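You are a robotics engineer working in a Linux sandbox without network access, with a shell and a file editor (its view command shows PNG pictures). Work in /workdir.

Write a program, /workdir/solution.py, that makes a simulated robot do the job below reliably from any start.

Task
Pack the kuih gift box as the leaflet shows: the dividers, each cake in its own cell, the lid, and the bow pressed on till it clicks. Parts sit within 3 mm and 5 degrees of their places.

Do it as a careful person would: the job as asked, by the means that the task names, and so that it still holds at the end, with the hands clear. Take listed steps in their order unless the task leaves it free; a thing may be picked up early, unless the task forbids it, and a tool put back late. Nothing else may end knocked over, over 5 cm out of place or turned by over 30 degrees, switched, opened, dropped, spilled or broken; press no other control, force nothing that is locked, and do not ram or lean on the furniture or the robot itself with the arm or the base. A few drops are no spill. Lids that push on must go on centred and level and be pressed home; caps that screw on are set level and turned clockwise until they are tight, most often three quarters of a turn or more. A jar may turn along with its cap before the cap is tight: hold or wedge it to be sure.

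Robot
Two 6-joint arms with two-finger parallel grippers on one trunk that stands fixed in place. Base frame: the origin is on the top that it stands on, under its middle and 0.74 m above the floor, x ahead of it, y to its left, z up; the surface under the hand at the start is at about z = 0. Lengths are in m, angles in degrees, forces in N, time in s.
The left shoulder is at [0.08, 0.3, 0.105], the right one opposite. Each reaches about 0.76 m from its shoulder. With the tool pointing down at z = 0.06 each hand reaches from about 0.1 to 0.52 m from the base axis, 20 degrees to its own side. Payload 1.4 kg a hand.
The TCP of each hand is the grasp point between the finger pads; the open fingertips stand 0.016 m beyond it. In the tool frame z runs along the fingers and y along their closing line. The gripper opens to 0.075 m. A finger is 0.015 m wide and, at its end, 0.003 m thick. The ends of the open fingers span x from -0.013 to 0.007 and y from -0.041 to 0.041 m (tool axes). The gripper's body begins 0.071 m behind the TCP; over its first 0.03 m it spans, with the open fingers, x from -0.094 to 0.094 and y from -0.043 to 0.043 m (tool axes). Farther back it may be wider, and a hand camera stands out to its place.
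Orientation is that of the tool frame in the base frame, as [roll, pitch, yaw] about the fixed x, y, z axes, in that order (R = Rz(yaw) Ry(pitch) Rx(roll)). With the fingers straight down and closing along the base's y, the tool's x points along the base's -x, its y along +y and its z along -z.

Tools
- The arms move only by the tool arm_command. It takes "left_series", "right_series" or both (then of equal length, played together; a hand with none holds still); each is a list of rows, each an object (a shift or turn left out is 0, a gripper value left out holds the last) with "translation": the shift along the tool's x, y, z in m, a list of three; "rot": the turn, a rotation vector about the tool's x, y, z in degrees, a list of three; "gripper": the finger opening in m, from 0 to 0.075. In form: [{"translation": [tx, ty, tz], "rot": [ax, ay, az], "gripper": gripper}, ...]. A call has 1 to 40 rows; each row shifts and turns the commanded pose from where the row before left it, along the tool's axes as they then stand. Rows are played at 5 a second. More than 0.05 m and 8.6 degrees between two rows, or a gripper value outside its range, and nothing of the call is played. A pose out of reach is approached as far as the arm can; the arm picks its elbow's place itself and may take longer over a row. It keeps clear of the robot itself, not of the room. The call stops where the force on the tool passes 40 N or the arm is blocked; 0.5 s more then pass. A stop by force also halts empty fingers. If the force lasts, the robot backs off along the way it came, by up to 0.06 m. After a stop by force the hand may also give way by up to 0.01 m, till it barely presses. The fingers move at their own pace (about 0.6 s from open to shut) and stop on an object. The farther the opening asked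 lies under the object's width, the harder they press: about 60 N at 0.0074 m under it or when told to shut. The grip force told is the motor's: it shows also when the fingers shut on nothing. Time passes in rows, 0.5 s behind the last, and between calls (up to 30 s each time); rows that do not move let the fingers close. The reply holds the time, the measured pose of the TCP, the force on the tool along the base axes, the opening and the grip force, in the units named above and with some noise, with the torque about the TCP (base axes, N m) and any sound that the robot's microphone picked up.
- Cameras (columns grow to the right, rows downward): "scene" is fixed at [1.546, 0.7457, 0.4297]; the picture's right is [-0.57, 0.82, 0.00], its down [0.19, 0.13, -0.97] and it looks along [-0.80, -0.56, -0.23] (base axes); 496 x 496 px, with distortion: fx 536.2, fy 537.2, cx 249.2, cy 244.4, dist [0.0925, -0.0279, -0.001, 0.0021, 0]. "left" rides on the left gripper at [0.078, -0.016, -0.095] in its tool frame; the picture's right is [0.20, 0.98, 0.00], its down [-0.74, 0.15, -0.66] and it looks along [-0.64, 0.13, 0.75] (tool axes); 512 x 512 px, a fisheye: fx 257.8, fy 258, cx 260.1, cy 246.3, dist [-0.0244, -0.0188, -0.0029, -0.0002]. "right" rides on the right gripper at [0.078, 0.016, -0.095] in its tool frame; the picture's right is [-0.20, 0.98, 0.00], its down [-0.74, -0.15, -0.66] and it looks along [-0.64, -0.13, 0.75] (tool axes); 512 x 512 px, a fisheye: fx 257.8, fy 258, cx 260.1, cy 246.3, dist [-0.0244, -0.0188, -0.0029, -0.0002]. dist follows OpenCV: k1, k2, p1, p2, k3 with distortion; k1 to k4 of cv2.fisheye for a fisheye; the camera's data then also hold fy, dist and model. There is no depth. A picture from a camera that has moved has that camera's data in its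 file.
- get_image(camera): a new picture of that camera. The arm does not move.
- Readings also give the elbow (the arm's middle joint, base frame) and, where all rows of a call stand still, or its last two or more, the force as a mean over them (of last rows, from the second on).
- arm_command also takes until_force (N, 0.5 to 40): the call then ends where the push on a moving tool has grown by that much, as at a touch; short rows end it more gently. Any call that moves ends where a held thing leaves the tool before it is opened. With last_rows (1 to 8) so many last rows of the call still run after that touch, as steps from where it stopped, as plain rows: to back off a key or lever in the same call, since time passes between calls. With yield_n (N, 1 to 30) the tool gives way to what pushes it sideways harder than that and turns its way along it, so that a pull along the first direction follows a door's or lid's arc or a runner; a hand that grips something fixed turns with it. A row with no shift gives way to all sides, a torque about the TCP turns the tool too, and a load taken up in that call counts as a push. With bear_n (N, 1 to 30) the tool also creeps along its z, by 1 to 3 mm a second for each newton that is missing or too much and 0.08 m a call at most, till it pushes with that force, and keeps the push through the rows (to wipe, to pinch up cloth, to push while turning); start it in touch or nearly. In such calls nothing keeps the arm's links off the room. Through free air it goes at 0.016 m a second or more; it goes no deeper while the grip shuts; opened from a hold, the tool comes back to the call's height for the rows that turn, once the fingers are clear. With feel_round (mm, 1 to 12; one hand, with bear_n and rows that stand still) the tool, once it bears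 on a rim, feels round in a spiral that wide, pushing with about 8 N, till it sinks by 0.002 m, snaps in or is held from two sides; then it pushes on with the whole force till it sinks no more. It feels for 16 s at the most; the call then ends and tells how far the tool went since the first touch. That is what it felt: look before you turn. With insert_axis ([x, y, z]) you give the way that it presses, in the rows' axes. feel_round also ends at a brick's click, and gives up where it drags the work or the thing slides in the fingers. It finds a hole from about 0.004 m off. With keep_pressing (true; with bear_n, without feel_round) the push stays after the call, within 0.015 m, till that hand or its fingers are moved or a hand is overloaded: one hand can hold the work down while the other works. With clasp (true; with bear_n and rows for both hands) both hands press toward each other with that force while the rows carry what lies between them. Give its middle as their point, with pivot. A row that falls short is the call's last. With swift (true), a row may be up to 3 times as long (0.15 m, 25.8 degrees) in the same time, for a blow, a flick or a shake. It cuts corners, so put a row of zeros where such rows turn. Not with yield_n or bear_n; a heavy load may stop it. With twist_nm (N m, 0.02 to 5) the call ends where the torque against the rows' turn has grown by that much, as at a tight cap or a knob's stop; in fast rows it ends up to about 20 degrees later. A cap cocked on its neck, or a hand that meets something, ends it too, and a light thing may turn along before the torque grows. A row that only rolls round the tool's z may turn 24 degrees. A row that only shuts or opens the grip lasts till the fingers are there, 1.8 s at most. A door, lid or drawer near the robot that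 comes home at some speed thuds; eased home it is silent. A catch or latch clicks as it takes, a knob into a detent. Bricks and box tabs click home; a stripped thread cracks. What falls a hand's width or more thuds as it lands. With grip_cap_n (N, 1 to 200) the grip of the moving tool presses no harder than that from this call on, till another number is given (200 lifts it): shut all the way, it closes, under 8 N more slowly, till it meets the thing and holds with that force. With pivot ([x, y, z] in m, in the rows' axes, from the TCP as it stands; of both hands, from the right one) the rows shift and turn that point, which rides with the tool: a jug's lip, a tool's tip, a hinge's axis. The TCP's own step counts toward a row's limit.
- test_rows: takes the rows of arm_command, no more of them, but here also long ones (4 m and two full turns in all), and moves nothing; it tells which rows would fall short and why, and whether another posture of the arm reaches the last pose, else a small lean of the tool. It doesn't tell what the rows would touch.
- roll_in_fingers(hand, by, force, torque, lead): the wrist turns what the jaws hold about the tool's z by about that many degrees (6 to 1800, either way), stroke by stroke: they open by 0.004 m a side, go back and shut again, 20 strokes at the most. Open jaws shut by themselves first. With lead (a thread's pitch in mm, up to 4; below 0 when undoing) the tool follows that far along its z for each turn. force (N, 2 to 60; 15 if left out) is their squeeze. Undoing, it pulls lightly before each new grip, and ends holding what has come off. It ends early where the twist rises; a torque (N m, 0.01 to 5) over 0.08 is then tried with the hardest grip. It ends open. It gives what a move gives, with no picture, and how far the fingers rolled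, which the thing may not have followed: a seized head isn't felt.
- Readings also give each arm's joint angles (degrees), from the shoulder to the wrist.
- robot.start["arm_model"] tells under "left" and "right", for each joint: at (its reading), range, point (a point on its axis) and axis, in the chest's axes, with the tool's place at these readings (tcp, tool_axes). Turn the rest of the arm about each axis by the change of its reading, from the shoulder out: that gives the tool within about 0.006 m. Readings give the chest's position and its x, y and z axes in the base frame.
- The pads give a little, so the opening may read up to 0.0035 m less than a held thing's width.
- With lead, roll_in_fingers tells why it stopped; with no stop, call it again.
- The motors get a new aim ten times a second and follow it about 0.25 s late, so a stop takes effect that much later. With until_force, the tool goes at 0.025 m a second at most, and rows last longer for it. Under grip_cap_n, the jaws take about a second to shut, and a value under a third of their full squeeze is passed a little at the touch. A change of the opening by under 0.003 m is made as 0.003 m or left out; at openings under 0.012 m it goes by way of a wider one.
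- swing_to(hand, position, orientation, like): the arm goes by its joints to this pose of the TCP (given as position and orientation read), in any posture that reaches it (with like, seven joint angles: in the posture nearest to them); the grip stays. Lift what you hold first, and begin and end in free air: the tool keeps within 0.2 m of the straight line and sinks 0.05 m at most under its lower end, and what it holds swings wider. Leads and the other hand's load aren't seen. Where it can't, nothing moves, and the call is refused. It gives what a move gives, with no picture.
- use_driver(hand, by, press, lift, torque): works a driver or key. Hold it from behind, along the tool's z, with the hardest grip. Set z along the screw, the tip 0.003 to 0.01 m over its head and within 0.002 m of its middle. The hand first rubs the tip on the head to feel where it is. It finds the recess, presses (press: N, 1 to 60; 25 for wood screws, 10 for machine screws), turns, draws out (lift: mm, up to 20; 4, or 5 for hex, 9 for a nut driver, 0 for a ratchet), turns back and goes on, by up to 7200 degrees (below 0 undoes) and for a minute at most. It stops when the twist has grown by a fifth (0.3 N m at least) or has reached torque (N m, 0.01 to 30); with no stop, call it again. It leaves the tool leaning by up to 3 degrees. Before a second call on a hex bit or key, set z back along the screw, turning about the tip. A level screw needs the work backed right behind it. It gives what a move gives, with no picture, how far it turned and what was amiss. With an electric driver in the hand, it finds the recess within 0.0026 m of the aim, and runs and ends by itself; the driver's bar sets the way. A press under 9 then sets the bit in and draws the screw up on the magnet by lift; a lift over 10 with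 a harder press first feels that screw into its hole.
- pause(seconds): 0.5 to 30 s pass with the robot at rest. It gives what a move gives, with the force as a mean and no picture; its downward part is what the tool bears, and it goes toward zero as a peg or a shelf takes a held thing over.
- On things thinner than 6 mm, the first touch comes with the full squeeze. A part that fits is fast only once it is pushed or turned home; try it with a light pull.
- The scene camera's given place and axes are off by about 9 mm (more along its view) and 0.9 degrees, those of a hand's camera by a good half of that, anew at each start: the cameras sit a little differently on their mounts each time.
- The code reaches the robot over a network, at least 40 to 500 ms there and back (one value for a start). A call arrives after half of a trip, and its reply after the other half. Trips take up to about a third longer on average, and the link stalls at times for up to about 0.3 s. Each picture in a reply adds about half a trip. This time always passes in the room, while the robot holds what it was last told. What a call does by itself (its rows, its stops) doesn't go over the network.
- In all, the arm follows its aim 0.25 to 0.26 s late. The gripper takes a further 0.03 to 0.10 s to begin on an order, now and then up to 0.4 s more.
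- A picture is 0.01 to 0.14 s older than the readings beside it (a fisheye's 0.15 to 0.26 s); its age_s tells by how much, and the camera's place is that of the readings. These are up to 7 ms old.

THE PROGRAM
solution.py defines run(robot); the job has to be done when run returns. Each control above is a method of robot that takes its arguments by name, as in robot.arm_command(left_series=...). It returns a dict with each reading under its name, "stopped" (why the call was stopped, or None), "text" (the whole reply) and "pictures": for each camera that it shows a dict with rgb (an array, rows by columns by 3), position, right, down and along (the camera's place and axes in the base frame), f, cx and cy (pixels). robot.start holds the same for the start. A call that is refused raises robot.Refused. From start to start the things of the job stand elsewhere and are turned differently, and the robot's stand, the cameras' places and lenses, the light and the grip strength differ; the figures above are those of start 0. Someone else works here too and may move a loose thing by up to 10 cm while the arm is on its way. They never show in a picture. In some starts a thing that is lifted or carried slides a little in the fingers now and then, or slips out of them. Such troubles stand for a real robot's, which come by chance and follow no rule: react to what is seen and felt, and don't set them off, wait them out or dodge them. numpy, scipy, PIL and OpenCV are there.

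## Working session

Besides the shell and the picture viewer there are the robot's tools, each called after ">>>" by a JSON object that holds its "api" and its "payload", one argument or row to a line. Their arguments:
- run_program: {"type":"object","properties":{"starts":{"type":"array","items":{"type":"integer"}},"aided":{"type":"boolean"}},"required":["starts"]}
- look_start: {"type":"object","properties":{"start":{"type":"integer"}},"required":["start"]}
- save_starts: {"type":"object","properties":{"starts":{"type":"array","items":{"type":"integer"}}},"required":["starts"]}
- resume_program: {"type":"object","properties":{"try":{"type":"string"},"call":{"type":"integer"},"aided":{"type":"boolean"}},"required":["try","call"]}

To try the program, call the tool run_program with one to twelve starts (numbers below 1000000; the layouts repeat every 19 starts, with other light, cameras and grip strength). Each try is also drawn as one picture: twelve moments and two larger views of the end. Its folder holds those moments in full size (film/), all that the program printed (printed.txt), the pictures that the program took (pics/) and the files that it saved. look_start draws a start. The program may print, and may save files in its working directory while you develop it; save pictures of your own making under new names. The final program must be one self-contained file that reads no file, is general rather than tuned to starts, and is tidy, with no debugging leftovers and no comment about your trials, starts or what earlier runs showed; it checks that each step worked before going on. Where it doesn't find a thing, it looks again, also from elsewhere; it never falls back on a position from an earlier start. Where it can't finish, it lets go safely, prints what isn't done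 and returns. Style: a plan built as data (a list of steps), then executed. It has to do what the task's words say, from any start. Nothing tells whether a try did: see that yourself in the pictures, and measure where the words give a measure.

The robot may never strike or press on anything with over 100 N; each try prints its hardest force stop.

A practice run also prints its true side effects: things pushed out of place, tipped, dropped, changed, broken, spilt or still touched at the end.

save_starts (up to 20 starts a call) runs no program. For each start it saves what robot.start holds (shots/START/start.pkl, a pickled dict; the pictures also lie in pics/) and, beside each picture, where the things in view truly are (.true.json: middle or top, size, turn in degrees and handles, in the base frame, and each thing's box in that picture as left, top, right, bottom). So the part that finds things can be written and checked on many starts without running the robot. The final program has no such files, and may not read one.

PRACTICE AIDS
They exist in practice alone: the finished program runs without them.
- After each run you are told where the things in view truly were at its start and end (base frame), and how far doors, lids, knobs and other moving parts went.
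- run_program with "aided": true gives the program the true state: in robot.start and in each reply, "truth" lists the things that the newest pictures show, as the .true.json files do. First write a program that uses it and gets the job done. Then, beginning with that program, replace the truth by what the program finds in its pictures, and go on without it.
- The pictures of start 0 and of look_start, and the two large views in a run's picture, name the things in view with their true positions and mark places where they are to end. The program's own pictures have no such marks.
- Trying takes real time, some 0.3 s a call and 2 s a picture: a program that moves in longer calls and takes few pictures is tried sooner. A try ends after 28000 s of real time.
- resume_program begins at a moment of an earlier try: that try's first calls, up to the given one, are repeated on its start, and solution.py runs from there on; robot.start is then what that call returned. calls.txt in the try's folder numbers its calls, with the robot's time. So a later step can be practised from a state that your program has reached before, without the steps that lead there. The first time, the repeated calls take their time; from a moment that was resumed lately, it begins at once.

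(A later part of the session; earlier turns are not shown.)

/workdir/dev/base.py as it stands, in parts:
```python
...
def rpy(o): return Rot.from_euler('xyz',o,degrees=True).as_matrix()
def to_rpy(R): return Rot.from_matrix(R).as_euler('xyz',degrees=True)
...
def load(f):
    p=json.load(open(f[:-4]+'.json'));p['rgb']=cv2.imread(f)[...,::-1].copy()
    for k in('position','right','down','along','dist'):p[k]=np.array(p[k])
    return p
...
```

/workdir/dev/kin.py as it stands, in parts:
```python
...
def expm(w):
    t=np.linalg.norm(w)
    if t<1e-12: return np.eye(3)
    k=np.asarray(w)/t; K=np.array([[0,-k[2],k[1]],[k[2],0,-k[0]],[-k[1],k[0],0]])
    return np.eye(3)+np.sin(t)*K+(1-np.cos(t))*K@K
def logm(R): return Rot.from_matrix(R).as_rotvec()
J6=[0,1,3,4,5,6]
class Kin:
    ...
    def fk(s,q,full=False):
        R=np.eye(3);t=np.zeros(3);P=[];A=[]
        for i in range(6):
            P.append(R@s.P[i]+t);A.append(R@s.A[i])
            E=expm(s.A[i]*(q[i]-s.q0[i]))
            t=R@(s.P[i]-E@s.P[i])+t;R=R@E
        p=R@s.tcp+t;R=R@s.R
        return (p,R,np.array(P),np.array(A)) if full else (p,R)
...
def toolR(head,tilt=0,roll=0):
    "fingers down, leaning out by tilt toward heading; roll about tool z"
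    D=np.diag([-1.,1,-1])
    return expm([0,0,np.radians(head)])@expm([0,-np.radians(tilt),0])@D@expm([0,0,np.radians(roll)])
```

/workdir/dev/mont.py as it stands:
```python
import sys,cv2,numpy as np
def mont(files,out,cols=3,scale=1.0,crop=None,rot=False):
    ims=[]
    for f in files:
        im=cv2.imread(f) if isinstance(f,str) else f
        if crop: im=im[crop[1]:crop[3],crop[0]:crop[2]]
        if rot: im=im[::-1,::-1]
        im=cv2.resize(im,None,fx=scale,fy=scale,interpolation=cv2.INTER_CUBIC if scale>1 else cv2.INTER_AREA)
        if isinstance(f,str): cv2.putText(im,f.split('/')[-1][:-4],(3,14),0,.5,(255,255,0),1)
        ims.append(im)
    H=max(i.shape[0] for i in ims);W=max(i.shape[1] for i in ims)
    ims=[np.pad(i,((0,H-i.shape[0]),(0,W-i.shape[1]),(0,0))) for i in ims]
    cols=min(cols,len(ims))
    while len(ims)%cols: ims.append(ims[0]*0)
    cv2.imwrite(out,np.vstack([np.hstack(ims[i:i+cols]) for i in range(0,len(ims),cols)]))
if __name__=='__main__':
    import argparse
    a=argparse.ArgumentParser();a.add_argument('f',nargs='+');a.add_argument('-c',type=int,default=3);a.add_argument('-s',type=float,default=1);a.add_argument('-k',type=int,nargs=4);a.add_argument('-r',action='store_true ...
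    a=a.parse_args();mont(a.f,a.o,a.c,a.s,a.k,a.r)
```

View /workdir/dev/v.png

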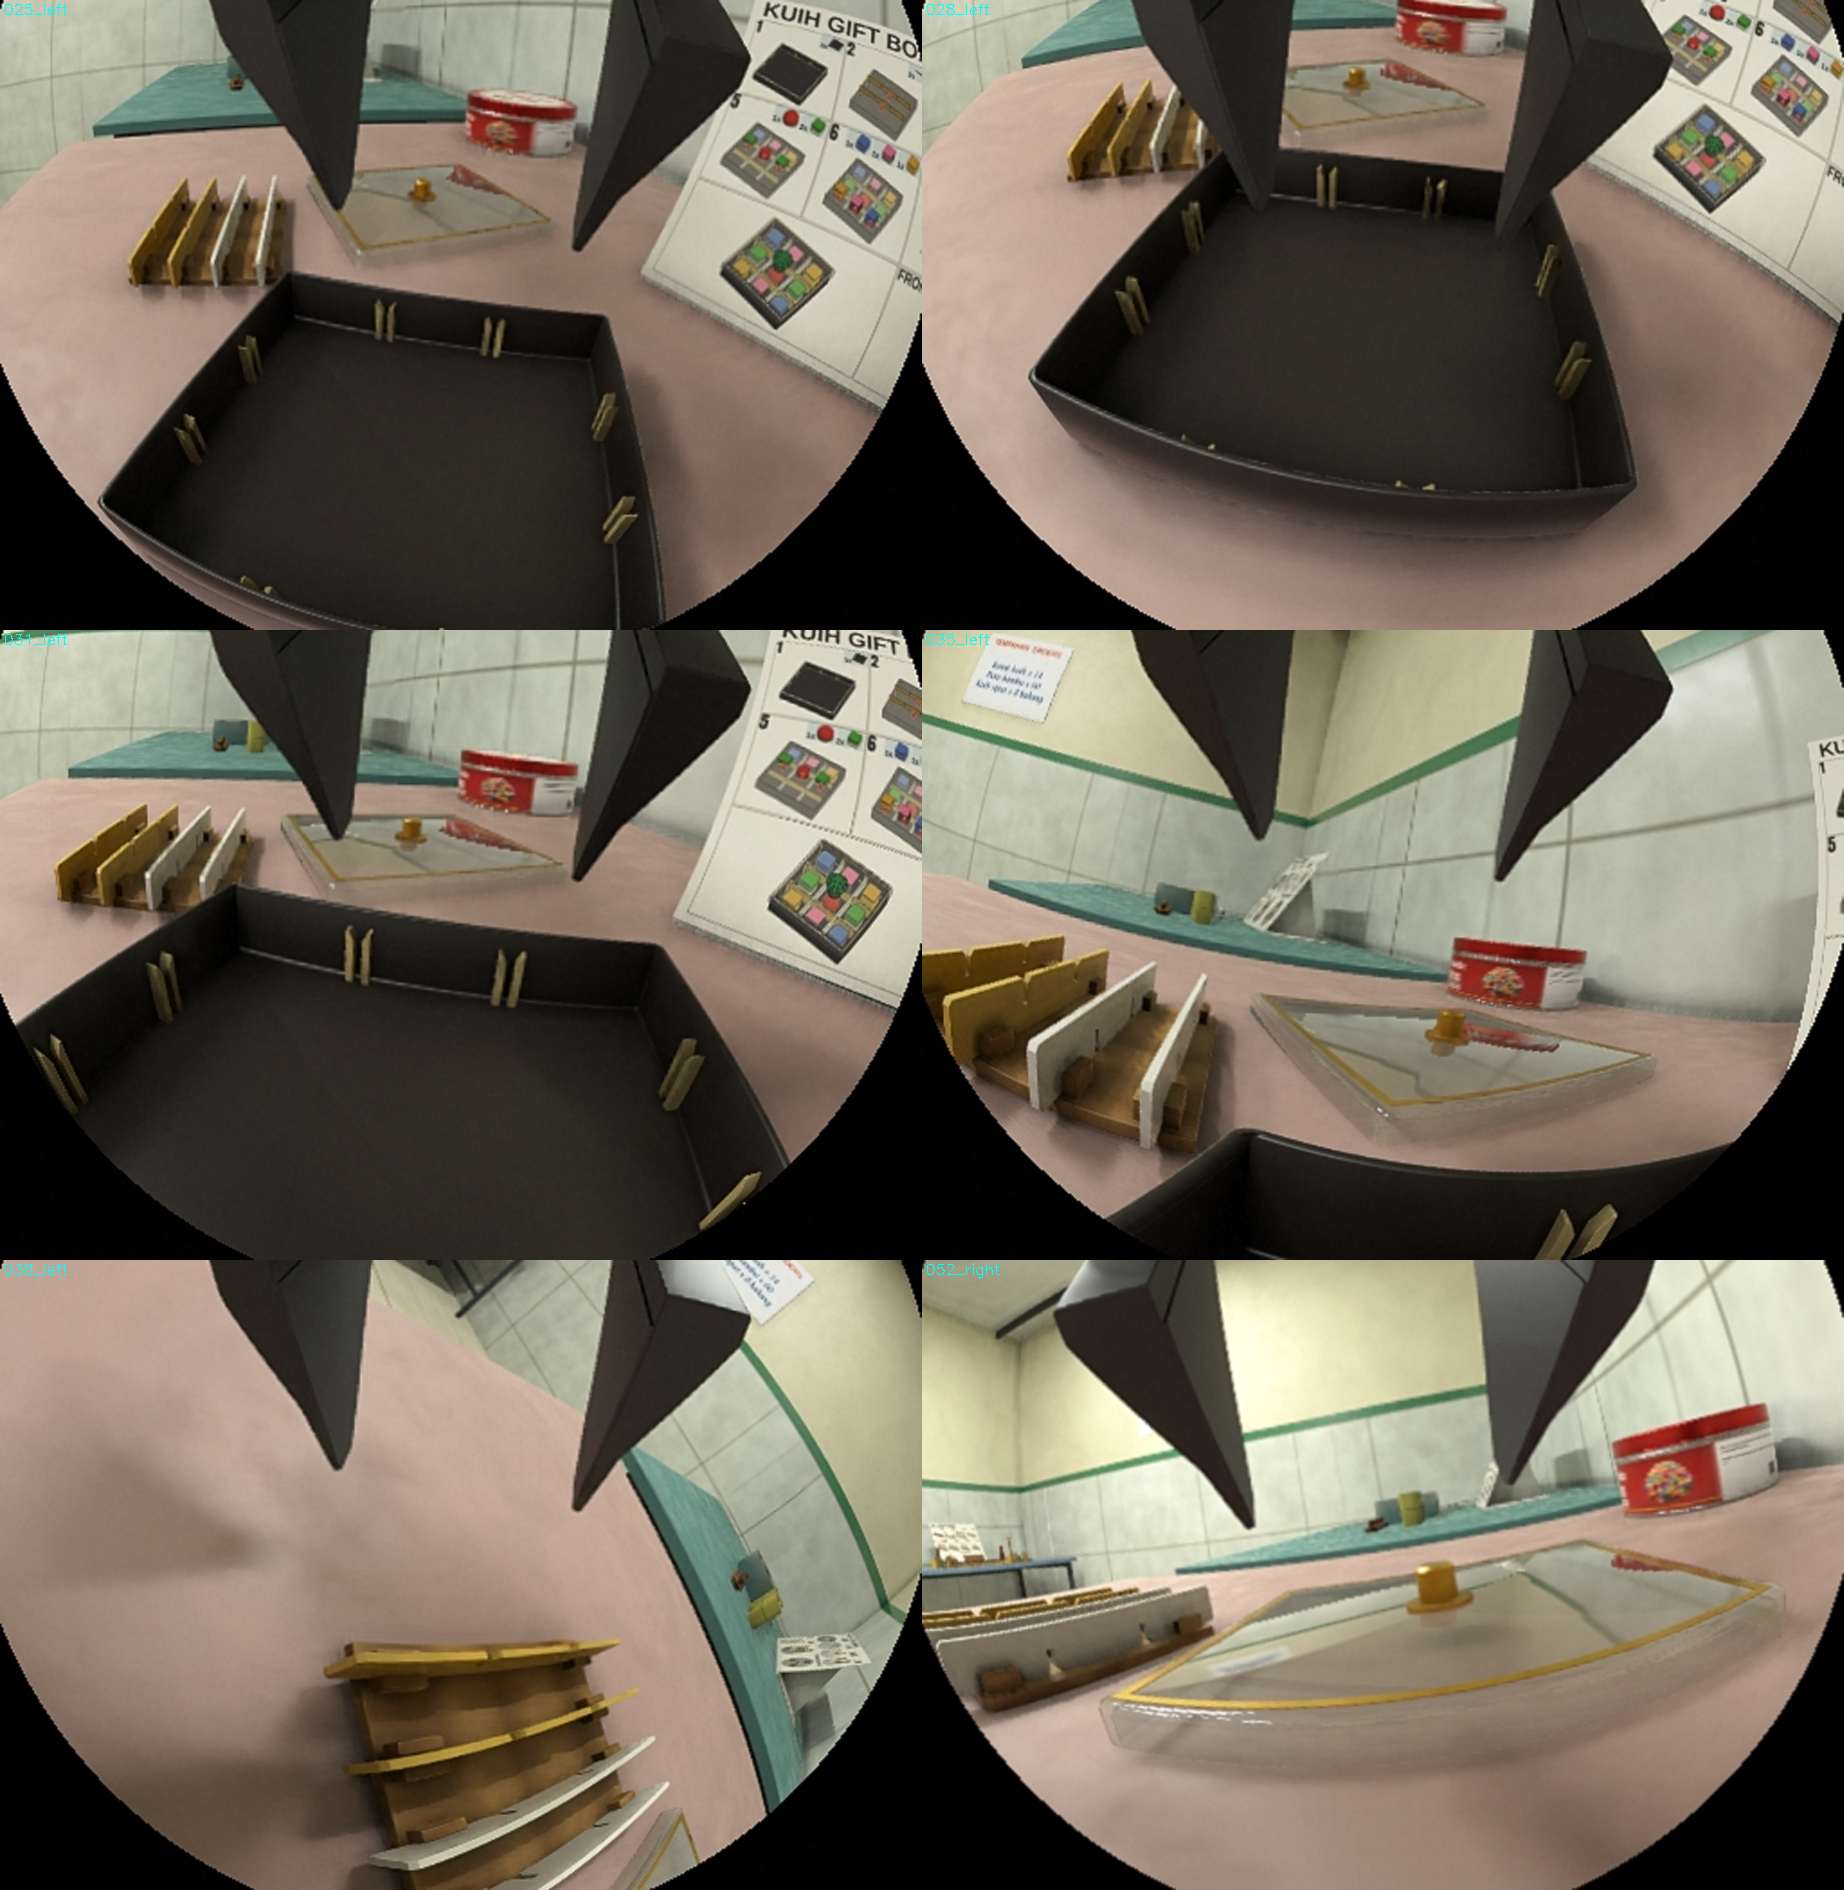

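View /workdir/dev/z.png

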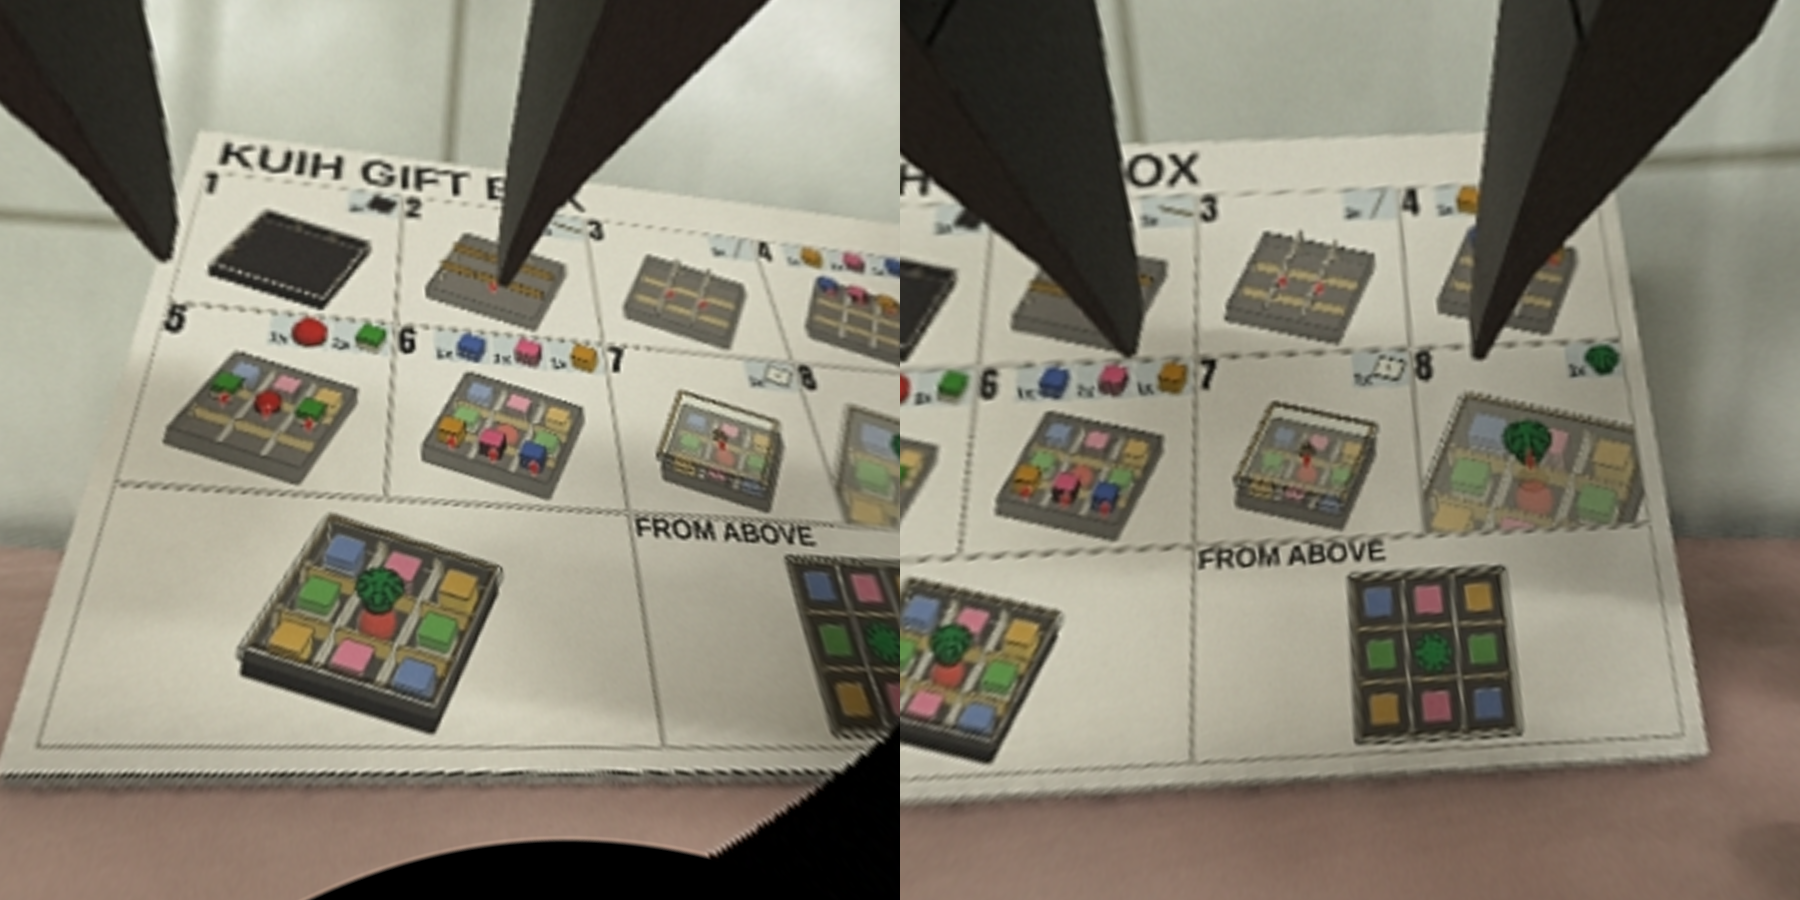

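```bash
cd /workdir
cat > dev/arm0.py <<'E'
from kin import *
class Arm:
    def __init__(s,robot,hand):
        s.robot=robot;s.hand=hand;s.k=Kin(robot.start,hand);s.read(robot.start);s.cp,s.cR=s.p.copy(),s.R.copy();s.qc=s.q.copy();s.log=[]
    def read(s,r):
        h=s.hand;s.r=r;s.p=np.array(r[h+'_position']);s.R=rpy(r[h+'_orientation']);s.qj=np.radians(r[h+'_joint angles'])[J6]
        s.q=s.k.ik(s.p,s.R,s.qj)[0];s.F=np.array(r[h+'_ft_force']);s.w=r[h+'_width']
    def swing(s,q):
        p,R=s.k.fk(q)
        r=s.robot.swing_to(hand=s.hand,position=p.tolist(),orientation=to_rpy(R).tolist());s.cp,s.cR,s.qc=p,R,q.copy();s.read(r);return r
    def play(s,poses,grip=None,**kw):
        rows=[]
        for p,R in poses:
            row={'translation':(s.cR.T@(p-s.cp)).tolist(),'rot':np.degrees(logm(s.cR.T@R)).tolist()}
            if grip is not None:row['gripper']=grip
            rows.append(row);s.cp,s.cR=p,R
        for i in range(0,len(rows),40):
            r=s.robot.arm_command(**{s.hand+'_series':rows[i:i+40]},**kw);s.read(r)
            if r['stopped']:print('STOP',r['stopped']);break
        s.qc=s.k.ik(s.cp,s.cR,s.qc)[0]
        return r
    def goq(s,q,step=.03,hold=0,**kw):
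        n=1
        while True:
            P=[s.k.fk(s.qc+(q-s.qc)*t) for t in np.linspace(0,1,n+1)]
            if all(np.linalg.norm(a[0]-b[0])<step and np.linalg.norm(logm(a[1].T@b[1]))<np.radians(step*200) for a,b in zip(P,P[1:])):break
            n+=1
        return s.play(P[1:]+[P[-1]]*hold,**kw)
    def line(s,p,R=None,step=.02,hold=0,**kw):
        R=s.cR if R is None else R;w=logm(R@s.cR.T);p=np.array(p,float)
        n=int(max(np.linalg.norm(p-s.cp)/step,np.degrees(np.linalg.norm(w))/min(step*200,8)))+1
        P=[(s.cp+(p-s.cp)*t,expm(w*t)@s.cR) for t in np.linspace(0,1,n+1)[1:]]
        return s.play(P+[P[-1]]*hold,**kw)
    def ik(s,p,R):
        q,e=s.k.ik(np.array(p,float),R,s.qc)
        if e>1e-4:print('IK fail',p,e)
        return q
E
cat > solution.py <<'E'
import sys,os,pickle
sys.path.insert(0,'/workdir/dev')
from arm0 import *
np.set_printoptions(precision=2,suppress=True,linewidth=150)
def run(robot):
    a=Arm(robot,'left'); log=[]
    print(robot.test_rows(left_series=[{'translation':[-0.3,0,0]}]))
    q0=a.ik((.42,.15,.12),toolR(-20,20));a.swing(q0)
    for j in range(6):
        for d in [.2]*8+[-.2]*16+[.2]*8:
            q=a.qc.copy();q[j]+=np.radians(d);a.goq(q)
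            log.append((j,a.qc.copy(),a.q.copy(),a.qj.copy(),a.F,a.r['time']))
    pickle.dump(log,open('log.pkl','wb'))
    # drag the box by its wall
    d=np.array([np.cos(np.radians(-33)),np.sin(np.radians(-33)),0])
    p=np.array([.498,-.01,0])-d*.092
    R=toolR(-33,0,90)
    a.goq(a.ik(p+[0,0,.08],R),grip=.04);a.line(p+[0,0,.036]);a.line(a.cp,grip=0,hold=3);print(a.r['text'])
    robot.get_image(camera='left')
    a.line(a.cp+[-.02,.15,0],expm([0,0,.7])@R,step=.01);print(a.r['text'])
    robot.get_image(camera='left')
    a.line(a.cp,grip=.03,hold=3);a.line(a.cp+[0,0,.06])
E
```

```text
(no output)
```

>>> {"api": "run_program", "payload": {
  "starts": [0],
  "aided": true
}}

```text
start 0: the program ran to its end; ended at 166 s after 202 calls; force stops 0; side effects: none; picture: runs/006_start0/film.png
truly, at the start (base frame, m): gift box middle [0.498, -0.01, 0.019], turned 57.0 degrees; yellow divider middle [0.761, 0.117, 0.017], turned 171.0 degrees; yellow divider middle [0.756, 0.085, 0.017], turned 171.0 degrees; white divider middle [0.751, 0.054, 0.017], turned 171.0 degrees; white divider middle [0.747, 0.022, 0.017], turned 171.0 degrees; yellow tapioca cake middle [0.202, 0.043, 0.018], turned 179.0 degrees; pink layer cake middle [0.263, 0.113, 0.018], turned -174.0 degrees; blue rice cake middle [0.136, 0.038, 0.018], turned -178.0 degrees; green rice cake middle [0.268, 0.048, 0.018], turned -171.0 degrees; red bean cake middle [0.131, 0.104, 0.017], turned -175.0 degrees; green rice cake middle [0.272, -0.018, 0.018], turned -179.0 degrees; blue rice cake middle [0.141, -0.028, 0.018], turned -172.0 degrees; pink layer cake middle [0.197, 0.109, 0.018], turned -176.0 degrees; yellow tapioca cake middle [0.207, -0.023,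 0.018], turned -180.0 degrees; clear lid middle [0.78, -0.131, 0.016], turned -177.0 degrees; ribbon bow middle [0.137, -0.168, 0.018], turned -165.0 degrees
truly, at the end (base frame, m): gift box middle [0.5, 0.186, 0.019], turned 94.0 degrees; yellow divider middle [0.761, 0.117, 0.017], turned 171.0 degrees; yellow divider middle [0.756, 0.085, 0.017], turned 171.0 degrees; white divider middle [0.751, 0.054, 0.017], turned 171.0 degrees; white divider middle [0.747, 0.022, 0.017], turned 171.0 degrees; yellow tapioca cake middle [0.202, 0.043, 0.018], turned 179.0 degrees; pink layer cake middle [0.263, 0.113, 0.018], turned -174.0 degrees; blue rice cake middle [0.136, 0.038, 0.018], turned -178.0 degrees; green rice cake middle [0.268, 0.048, 0.018], turned -171.0 degrees; red bean cake middle [0.131, 0.104, 0.017], turned -175.0 degrees; green rice cake middle [0.272, -0.018, 0.018], turned -179.0 degrees; blue rice cake middle [0.141, -0.028, 0.018], turned -172.0 degrees; pink layer cake middle [0.197, 0.109, 0.018], turned -176.0 degrees; yellow tapioca cake middle [0.207, -0.023, 0.018], turned -180.0 degrees; clear lid middle [0.78, -0.131, 0.016], turned -177.0 degrees; ribbon bow middle [0.137, -0.168, 0.018], turned -165.0 degrees
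top_z': [0.004, 0.03]}, {'name': 'green rice cake', 'centre': [0.272, -0.018, 0.018], 'size': [0.032, 0.032, 0.028], 'yaw': -179.0, 'tilt': 0, 'foot_top_z': [0.004, 0.032]}, {'name': 'blue rice cake', 'centre': [0.141, -0.028, 0.018], 'size': [0.032, 0.032, 0.028], 'yaw': -172.0, 'tilt': 0, 'foot_top_z': [0.004, 0.032]}, {'name': 'pink layer cake', 'centre': [0.197, 0.109, 0.018], 'size': [0.032, 0.032, 0.028], 'yaw': -176.0, 'tilt': 0, 'foot_top_z': [0.004, 0.032]}, {'name': 'yellow tapioca cake', 'centre': [0.207, -0.023, 0.018], 'size': [0.032, 0.032, 0.028], 'yaw': -180.0, 'tilt': 0, 'foot_top_z': [0.004, 0.032]}, {'name': 'clear lid', 'centre': [0.78, -0.131, 0.016], 'size': [0.194, 0.194, 0.032], 'yaw': -177.0, 'tilt': 0, 'foot_top_z': [0.0, 0.032]}, {'name': 'ribbon bow', 'centre': [0.137, -0.168, 0.018], 'size': [0.046, 0.046, 0.036], 'yaw': -165.0, 'tilt': 0, 'foot_top_z': [0.0, 0.036]}], 'pictures': {}}
time: 157.9
left_position: [0.4203, 0.042, 0.0364]
left_orientation: [-179.8, -0.1, 57.2]
left_ft_force: [-0.2, -0.1, 0.7]
left_mean force: [0.02, -0.35, 0.56]
left_torque: [0.26, 0.05, 0.03]
left_width: 0.0026
left_grip_force: 59.9
left_joint angles: [41.3, 42.1, 0.0, 67.1, 71.0, 90.1, -81.5]
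left_elbow: [0.208, 0.17, 0.3009]
right_position: [0.3885, -0.2207, 0.12]
right_orientation: [-179.9, -1.8, 180.0]
right_ft_force: [0.1, -0.3, 0.5]
right_mean force: [-0.17, 0.04, -0.2]
right_torque: [-0.01, 0.01, 0.03]
right_width: 0.0749
right_grip_force: 0.2
right_joint angles: [11.9, 26.3, 0.0, 73.6, 81.9, 89.7, 11.9]
right_elbow: [0.1941, -0.272, 0.3421]
left joints allow a turn about the tool's z of: [30.0, -210.0]
chest position: [-0.0001, 0.0002, 0.105]
chest axes: [[1.0, 0.0, 0.0], [0.0, 1.0, 0.0], [0.0, 0.0, 1.0]]
time: 162.8
left_position: [0.4073, 0.1819, 0.038]
left_orientation: [178.6, 0.6, 95.2]
left_ft_force: [5.6, -5.1, 2.7]
left_torque: [0.33, 0.21, -0.17]
left_width: 0.0029
left_grip_force: 59.8
left_joint angles: [24.8, 26.1, 0.0, 92.2, 60.2, 90.2, -60.0]
left_elbow: [0.184, 0.2429, 0.342]
right_position: [0.3885, -0.2206, 0.12]
right_orientation: [-179.9, -1.8, 180.0]
right_ft_force: [-0.1, 0.4, -0.3]
right_torque: [0.03, 0.0, 0.02]
right_width: 0.0749
right_grip_force: 0.1
right_joint angles: [11.9, 26.3, 0.0, 73.6, 81.9, 89.7, 11.9]
right_elbow: [0.1941, -0.272, 0.3421]
left joints allow a turn about the tool's z of: [50.0, -180.0]
chest position: [-0.0001, 0.0002, 0.105]
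chest axes: [[1.0, 0.0, 0.0], [0.0, 1.0, 0.0], [0.0, 0.0, 1.0]]
```

```bash
cd /workdir; head -c 700 runs/006_start0/printed.txt; python3 - <<'E'
import pickle,numpy as np
np.set_printoptions(precision=2,suppress=True,linewidth=220)
L=pickle.load(open('/workdir/runs/006_start0/log.pkl','rb'))
for j in range(6):
    l=[x for x in L if x[0]==j]
    qc=np.degrees([x[1] for x in l]);q=np.degrees([x[2] for x in l])
    print('\nj',j,'q-q0',(q[:,j]-qc[-1,j]));print('   err',(q-qc)[:,j]); print('  others',(q-qc)[0],(q-qc)[-1])
print(np.diff([x[5] for x in L])[:10])
E
```

```text
{'stopped': None, 'text': 'left hand would fall short: row 1 (row 1: joint 4 at its end (1 is at the shoulder); short by 0.247 m and 0.0 degrees; no clear posture reaches the last pose from here)', 'left hand would fall short': 'row 1 (row 1: joint 4 at its end (1 is at the shoulder); short by 0.247 m and 0.0 degrees; no clear posture reaches the last pose from here)', 'truth': [{'name': 'gift box', 'centre': [0.498, -0.01, 0.019], 'size': [0.186, 0.186, 0.038], 'yaw': 57.0, 'tilt': 0, 'foot_top_z': [0.0, 0.038]}, {'name': 'yellow divider', 'centre': [0.761, 0.117, 0.017], 'size': [0.179, 0.003, 0.022], 'yaw': 171.0, 'tilt': 0, 'foot_top_z': [0.006, 0.028]}, {'name': 'yellow divider', 'centr
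j 0 q-q0 [ 0.3   0.35  0.61  0.81  0.96  1.23  1.26  1.4   1.35  1.24  1.14  0.9   0.77  0.6   0.47  0.34 -0.22 -0.32 -0.46 -0.76 -0.89 -1.19 -1.4  -1.49 -1.46 -1.33 -1.25 -0.97 -0.75 -0.63 -0.31 -0.15]
   err [ 0.1  -0.05  0.01  0.01 -0.04  0.03 -0.14 -0.2  -0.05  0.04  0.14  0.1   0.17  0.2   0.27  0.34 -0.02  0.08  0.14  0.04  0.11  0.01 -0.    0.11 -0.06 -0.13 -0.25 -0.17 -0.15 -0.23 -0.11 -0.15]
  others [ 0.1   0.31 -0.08 -0.04 -0.21  0.01] [-0.15  0.32 -0.31  0.19 -0.02 -0.04]

j 1 q-q0 [ 0.32  0.26  0.3   0.35  0.78  0.72  1.15  1.09  1.17  1.14  1.08  1.02  1.02  0.6   0.6   0.64  0.31  0.1  -0.16 -0.07 -0.38 -0.54 -0.85 -1.15 -1.09 -1.08 -1.03 -1.05 -0.72 -0.6  -0.3  -0.21]
   err [ 0.11 -0.15 -0.32 -0.47 -0.23 -0.49 -0.27 -0.52 -0.24 -0.07  0.07  0.21  0.41  0.19  0.39  0.63  0.51  0.5   0.43  0.72  0.62  0.65  0.55  0.45  0.3   0.12 -0.03 -0.25 -0.12 -0.2  -0.11 -0.21]
  others [-0.16  0.11 -0.18  0.08 -0.03 -0.05] [-0.02 -0.21 -0.11  0.02  0.04  0.07]

j 2 q-q0 [ 0.41  0.49  0.61  0.4   0.5   1.12  1.41  1.79  1.5   1.15  0.89  0.81  0.42  0.26  0.15  0.02 -0.15 -0.16 -0.84 -1.09 -0.96 -1.56 -1.35 -1.47 -1.41 -1.13 -0.96 -0.67 -0.54 -0.18 -0.2  -0.08]
   err [ 0.21  0.1   0.02 -0.39 -0.5  -0.07  0.01  0.19  0.11 -0.04 -0.1   0.01 -0.17 -0.14 -0.05  0.03  0.05  0.24 -0.23 -0.29  0.04 -0.36  0.05  0.13 -0.01  0.07  0.04  0.13  0.06  0.22  0.   -0.08]
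  others [ 0.01 -0.23  0.21 -0.28  0.04  0.1 ] [ 0.1  -0.05 -0.08 -0.16  0.15  0.09]

j 3 q-q0 [-0.18  0.22  0.22  0.68  0.7   1.3   1.32  1.5   1.65  1.68  1.36  1.36  0.67  0.8   0.73  0.47 -0.09 -0.14 -0.11 -0.53 -0.53 -0.88 -0.88 -1.4  -1.41 -1.54 -1.27 -1.33 -0.63 -0.62 -0.7  -0.06]
   err [-0.37 -0.17 -0.37 -0.11 -0.29  0.11 -0.08 -0.09  0.26  0.49  0.37  0.56  0.07  0.4   0.53  0.48  0.11  0.27  0.49  0.27  0.48  0.32  0.52  0.2  -0.01 -0.34 -0.27 -0.53 -0.03 -0.22 -0.5  -0.06]
  others [ 0.12 -0.07 -0.06 -0.37  0.15  0.11] [ 0.11  0.14  0.02 -0.06  0.13  0.11]

j 4 q-q0 [ 0.03  0.12  0.21  0.75  0.73  0.95  0.9   0.96  0.99  0.96  0.86  0.97  1.01  0.39  0.39  0.42  0.03  0.05 -0.57 -0.52 -1.13 -0.92 -0.97 -1.19 -1.19 -1.08 -1.08 -1.07 -0.9  -0.69 -0.61 -0.25]
   err [-0.17 -0.28 -0.39 -0.05 -0.27 -0.25 -0.5  -0.64 -0.41 -0.24 -0.14  0.17  0.41 -0.01  0.19  0.42  0.23  0.45  0.03  0.28 -0.13  0.28  0.43  0.41  0.21  0.12 -0.08 -0.27 -0.3  -0.29 -0.41 -0.25]
  others [-0.1   0.15 -0.04 -0.01 -0.17  0.1 ] [ 0.17  0.1   0.18 -0.19 -0.25  0.16]

j 5 q-q0 [ 0.06  0.06  0.31  0.31  0.53  0.85  1.02  1.22  1.22  1.24  1.23  1.23  0.72  0.72  0.27  0.28  0.27 -0.13 -0.13 -0.59 -0.59 -0.99 -0.95 -1.41 -1.41 -1.35 -0.92 -0.93 -0.62 -0.72 -0.44 -0.14]
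   err [-0.14 -0.34 -0.29 -0.49 -0.47 -0.35 -0.38 -0.38 -0.18  0.04  0.23  0.43  0.12  0.32  0.07  0.28  0.47  0.27  0.47  0.21  0.41  0.21  0.45  0.19 -0.01 -0.15  0.08 -0.13 -0.02 -0.32 -0.24 -0.14]
  others [-0.04  0.11  0.25 -0.28 -0.38 -0.14] [ 0.05  0.08  0.06 -0.15 -0.15 -0.14]
[0.7 0.8 0.9 0.7 1.  0.8 0.8 0.7 0.8 0.8]
```

```bash
cd /workdir; python3 - <<'E'
import pickle,numpy as np,sys
sys.path.insert(0,'dev')
from kin import *
k=Kin(pickle.load(open('shots/0/start.pkl','rb')),'left')
np.set_printoptions(precision=1,suppress=True,linewidth=220)
L=pickle.load(open('/workdir/runs/006_start0/log.pkl','rb'))
for j in (0,1,3):
    l=[x for x in L if x[0]==j]
    e=np.array([k.fk(x[2])[0]-k.fk(x[1])[0] for x in l])*1000
    print(j);print(e.T)
    print(np.degrees([x[3] for x in l]).T[:4])
E
```

```text
0
[[ 0.   0.3 -0.3 -0.1 -0.  -0.5  0.1  0.2 -0.1 -0.5 -0.5 -0.5 -0.6 -0.3 -0.2 -0.5  0.2 -0.5 -0.4 -0.1 -0.2 -0.1  0.5  0.1  0.4  0.6  1.   0.8  1.1  1.3  0.9  0.9]
 [-1.4 -0.4 -0.2  0.2  0.3 -0.1  0.9  1.   0.  -0.5 -1.3 -0.9 -1.4 -0.7 -1.3 -1.7  0.  -0.4 -0.6 -0.3 -0.7 -0.1 -0.6 -0.8 -0.1  0.7  1.4  0.9  0.6  1.2  0.5  0.7]
 [-1.6 -1.3 -1.8 -0.8 -1.  -1.3 -1.  -0.9 -1.  -0.8 -1.1 -1.2 -0.9 -0.6 -0.9 -0.8 -1.5 -2.4 -1.9 -2.  -2.5 -2.3 -0.7 -1.2 -1.2 -1.  -1.  -0.9 -0.5 -0.6 -0.5 -0.6]]
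[[23.  23.1 23.3 23.6 23.6 23.9 24.  24.2 24.1 24.  23.9 23.6 23.5 23.3 23.2 23.  22.5 22.4 22.3 21.9 21.8 21.5 21.4 21.3 21.3 21.4 21.5 21.7 21.9 22.1 22.4 22.6]
 [17.3 17.2 17.2 17.1 17.2 17.2 17.2 17.2 17.2 17.2 17.2 17.2 17.2 17.2 17.2 17.2 17.2 17.2 17.1 17.2 17.2 17.2 17.2 17.2 17.2 17.2 17.2 17.2 17.2 17.2 17.2 17.2]
 [86.  86.  86.1 86.  85.9 85.9 85.9 85.9 85.9 85.9 85.9 85.9 85.9 85.9 85.9 85.9 86.1 86.3 86.2 86.2 86.2 86.2 85.9 85.9 85.9 85.9 85.9 85.9 85.8 85.8 85.8 85.9]
 [57.  57.  57.  57.2 57.2 57.2 57.2 57.2 57.2 57.2 57.2 57.2 57.3 57.2 57.1 57.1 57.  56.9 56.9 56.9 56.9 56.9 57.  57.1 57.1 57.1 57.1 57.1 57.1 57.1 57.2 57.1]]
1
[[ 0.8  0.7  0.7  0.2  0.1  0.4 -0.2  0.1 -0.1  0.3  0.1  1.   0.7  0.5  0.2  0.4  0.3  0.2  0.3  0.3  0.3  0.5  0.5  0.3  0.6  0.3  0.3 -0.1 -0.1  0.3  0.1  0.3]
 [ 0.8  1.2  0.8  0.4  0.6  1.   0.3  0.8  0.3  0.5  0.6  1.1  0.2  1.2  0.3  0.3  0.2  0.2 -0.   0.1  0.  -0.   0.1 -0.2 -0.1  0.3  0.   0.4  0.2 -0.1  0.3  0. ]
 [ 0.2  1.1  1.4  2.5  1.8  2.8  1.7  3.1  1.6  0.4 -0.7 -0.4 -1.6 -2.3 -3.4 -3.5 -3.3 -2.8 -2.7 -4.  -3.8 -3.6 -3.1 -2.5 -2.1 -0.9  0.3  0.3  1.1  1.8  1.   1.9]]
[[22.6 22.5 22.6 22.7 22.6 22.6 22.7 22.6 22.7 22.7 22.6 22.5 22.7 22.5 22.7 22.7 22.7 22.7 22.7 22.7 22.7 22.7 22.7 22.7 22.7 22.7 22.7 22.7 22.8 22.8 22.7 22.7]
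 [17.2 17.1 17.2 17.2 17.6 17.7 18.1 18.  18.1 18.  18.  17.9 18.  17.6 17.6 17.6 17.3 17.  16.8 16.8 16.6 16.3 16.1 15.8 15.8 15.9 15.9 15.9 16.2 16.3 16.7 16.7]
 [86.  86.2 86.2 86.3 86.1 86.2 86.1 86.1 86.1 86.1 86.1 85.9 85.9 86.2 86.2 86.  86.  86.  86.  86.  86.  86.  86.  86.  86.1 86.1 86.1 86.4 86.  86.  85.9 86. ]
 [57.  56.9 56.8 56.8 57.  56.9 57.1 57.  57.  56.9 57.  57.  57.1 56.8 56.9 57.1 57.1 57.1 57.  57.1 57.1 57.1 57.1 57.  56.9 57.  56.9 56.7 57.1 57.  57.2 57.1]]
3
[[ 1.5  0.9  1.7  1.   1.8  1.   1.8  1.3  0.5 -0.3  0.2 -0.6 -0.1 -0.8 -1.  -0.8  0.1 -0.5 -1.2 -0.6 -1.2 -0.7 -1.5 -0.2  0.1  0.1  0.4  1.1  0.8  0.7  0.8 -0. ]
 [-1.1 -0.3 -0.7  0.  -0.3 -1.  -0.6 -1.1  0.6  0.4  0.2  0.6 -0.2  0.2  0.2  0.3 -0.4  0.3  0.5 -0.1  0.4  0.1  0.4 -0.1  0.2  0.3  0.4 -0.2  0.2  0.3 -0.6 -0.5]
 [ 1.   0.8  1.   0.5  0.7  1.4  1.   0.3  0.4  0.3  0.3  0.2 -0.3 -0.6  0.1 -0.2 -0.2 -0.6 -0.6 -0.6 -0.7 -0.3 -0.4 -0.3 -1.2 -2.1 -1.8 -2.  -0.3 -1.8 -1.2 -1. ]]
[[22.8 22.7 22.7 22.7 22.7 22.8 22.7 22.9 22.6 22.8 22.7 22.7 22.8 22.7 22.8 22.7 22.8 22.7 22.7 22.8 22.7 22.7 22.7 22.7 22.6 22.7 22.6 22.7 22.6 22.6 22.7 22.8]
 [16.9 16.9 16.9 16.9 16.9 17.  17.  17.1 17.1 17.  17.  17.  17.  17.1 17.1 17.1 17.  17.1 17.1 17.1 17.1 17.1 17.1 17.1 17.1 17.  17.  17.  17.  17.  17.  17. ]
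 [86.  86.  86.  86.  86.  85.7 85.8 85.8 85.8 85.8 85.8 85.8 86.  86.  85.8 85.8 86.  86.  86.  86.  85.9 85.9 85.9 86.  86.1 86.4 86.4 86.4 86.1 86.3 86.3 86.1]
 [56.9 57.3 57.3 57.7 57.7 58.3 58.3 58.5 58.7 58.6 58.3 58.3 57.7 57.7 57.8 57.5 56.8 56.9 56.9 56.5 56.5 56.1 56.1 55.6 55.6 55.5 55.7 55.7 56.3 56.3 56.4 56.9]]
```

```bash
cd /workdir; python3 - <<'E'
import sys; sys.path.insert(0,'/workdir/dev')
from base import *
from mont import mont
out=[]
for h in('left','right'):
    ims=np.array([cv2.imread(f'shots/{s}/pics/000_{h}.png') for s in range(19)]).astype(float)
    out.append(np.clip(ims.mean(0)*1.3,0,255).astype(np.uint8))
im=cv2.imread('runs/004_start0/pics/010_left.png')
g=(255*(im/255.)**.55).astype(np.uint8)
mont(out,'dev/z.png',2,1.5)
mont([g],'dev/v.png',1,4,(70,190,430,440))
for f in ['010_left','013_left','018_left','023_right']:
    pass
L=pickle.load(open('runs/005_start0/log.pkl','rb'))
print(L[0].keys(), L[0]['text'])
E
```

```text
dict_keys(['stopped', 'text', 'taken', 'pictures']) taken
```

View /workdir/dev/z.png

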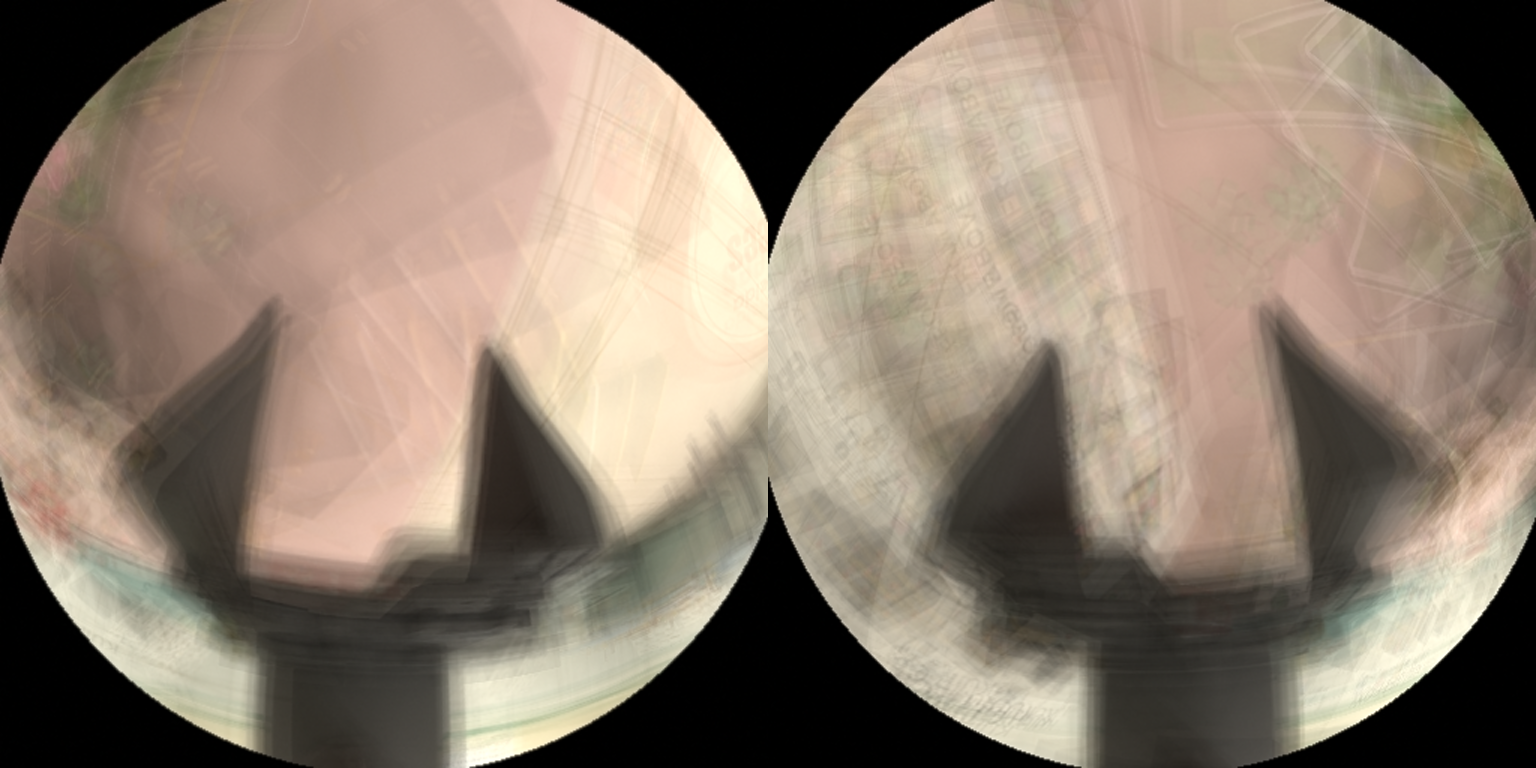

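View /workdir/dev/v.png

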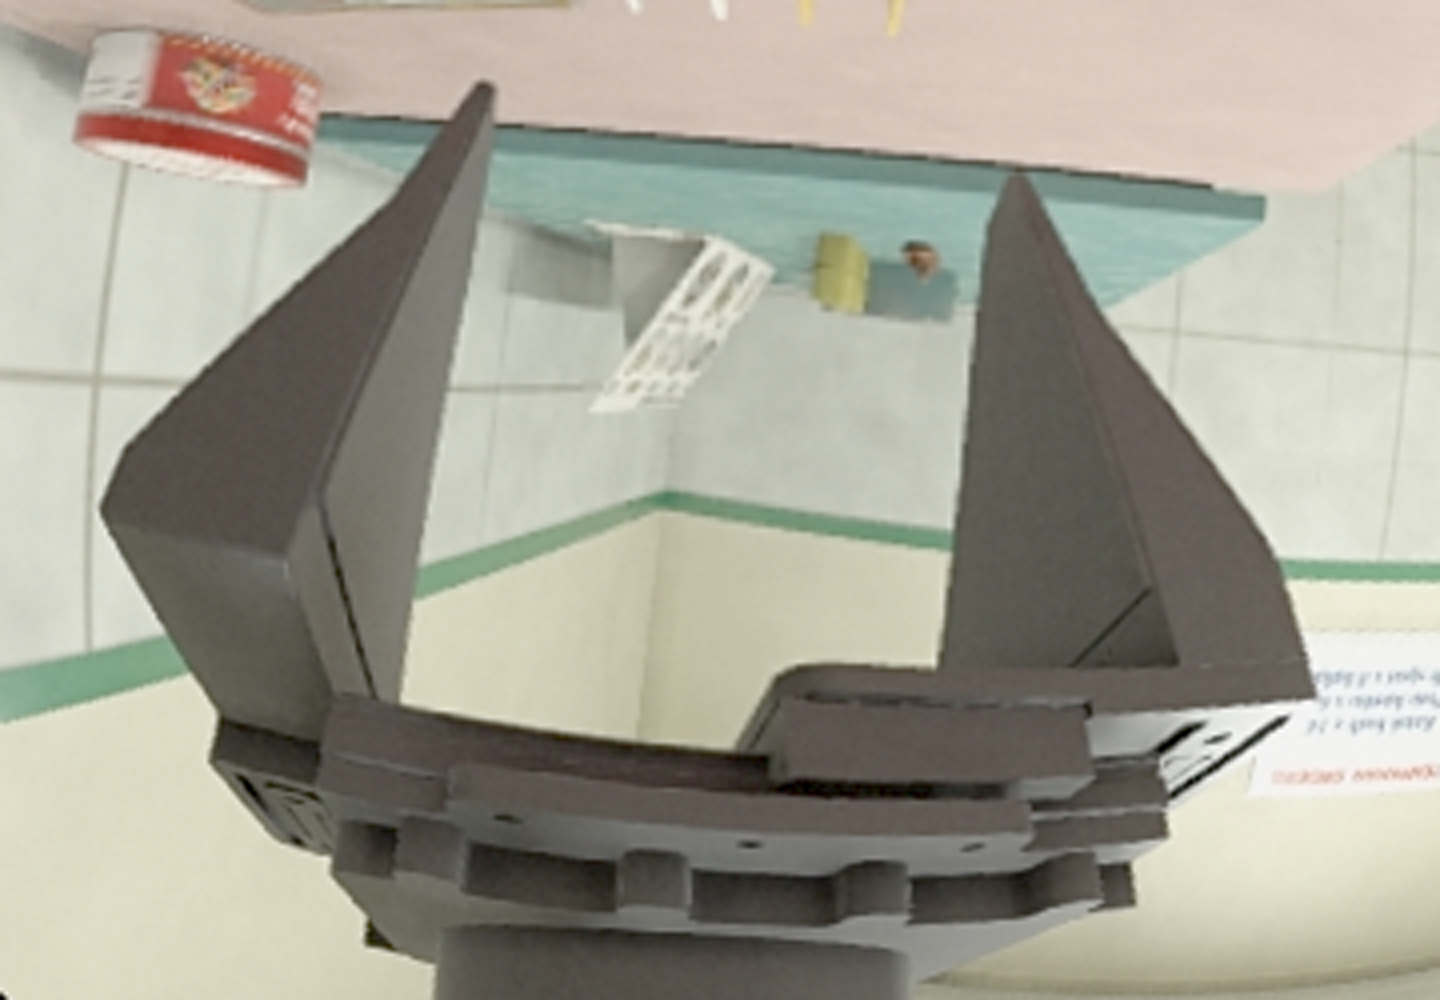

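```bash
cd /workdir
cat > solution.py <<'E'
import sys,os,pickle
sys.path.insert(0,'/workdir/dev')
from arm0 import *
np.set_printoptions(precision=2,suppress=True,linewidth=150)
def run(robot):
    A={h:Arm(robot,h) for h in('left','right')}; log=[]
    box=[t for t in robot.start['truth'] if t['name']=='gift box'][0]
    def shot(a,tag):
        a.read(robot.pause(seconds=0.5));r=robot.get_image(camera=a.hand)
        log.append(dict(tag=tag,hand=a.hand,pic=r['pictures'][a.hand],q=a.q.copy(),qj=a.qj.copy(),qc=a.qc.copy(),p=a.p,R=a.R,w=a.w,truth=r['truth'],F=a.F))
    L,Rr=A['left'],A['right']
    Rr.swing(Rr.ik((.2,-.15,.14),toolR(45,0)))
    rng=np.random.default_rng(0)
    for a in (L,Rr):
        base=a.k.P[0];c=np.array(box['centre'])
        if np.linalg.norm((c-base)[:2])>.6: continue
        az=np.degrees(np.arctan2(*(c-base)[1::-1]))
        a.swing(a.ik(base*[1,1,0]+[.25*np.cos(np.radians(az)),.25*np.sin(np.radians(az)),.3],toolR(az,45)))
        for w in(.075,.05,.03,.015,0):
            a.line(a.cp,grip=w,hold=3);shot(a,'finger')
        a.line(a.cp,grip=.075,hold=3)
        n=0
        while n<(30 if a is L else 20):
            p=c+[rng.uniform(-.12,.12),rng.uniform(-.12,.12),rng.uniform(.05,.25)]
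            R=toolR(az+rng.uniform(-50,50),rng.uniform(-10,45),rng.uniform(-70,70))
            q,e=a.k.ik(p,R)
            if e>1e-4 or q[2]<.3 or (np.abs(q-a.k.rng.T)<.05).any():continue
            cam=p+R@[.078,0,-.095];al=R@[-.64,0,.75];d=c-cam;dist=np.linalg.norm(d);d/=dist
            v=R@[-.35,0,.93]
            if d@v<np.cos(np.radians(20)) or dist<.15 or cam[2]<.12:continue
            if min(a.k.fk(a.qc+(q-a.qc)*t)[0][2] for t in np.linspace(0,1,10))<.068:continue
            a.goq(q,step=.04);shot(a,'box');n+=1
        a.goq(a.ik(base*[1,.7,0]+[.16,0,.14],toolR(-np.sign(base[1])*30,0)))
    L.goq(L.ik((.35,.1,.2),toolR(-35,60)))
    for p,t,ro in(((.35,-.02,.25),50,0),((.3,.0,.22),30,0),((.42,0,.22),50,0),((.3,.02,.3),40,0)):
        Rr.goq(Rr.ik(p,toolR(55,t,ro)));shot(Rr,'other')
    log.append(dict(tag='left',q=L.q))
    pickle.dump(log,open('log.pkl','wb'))
E
```

```text
(no output)
```

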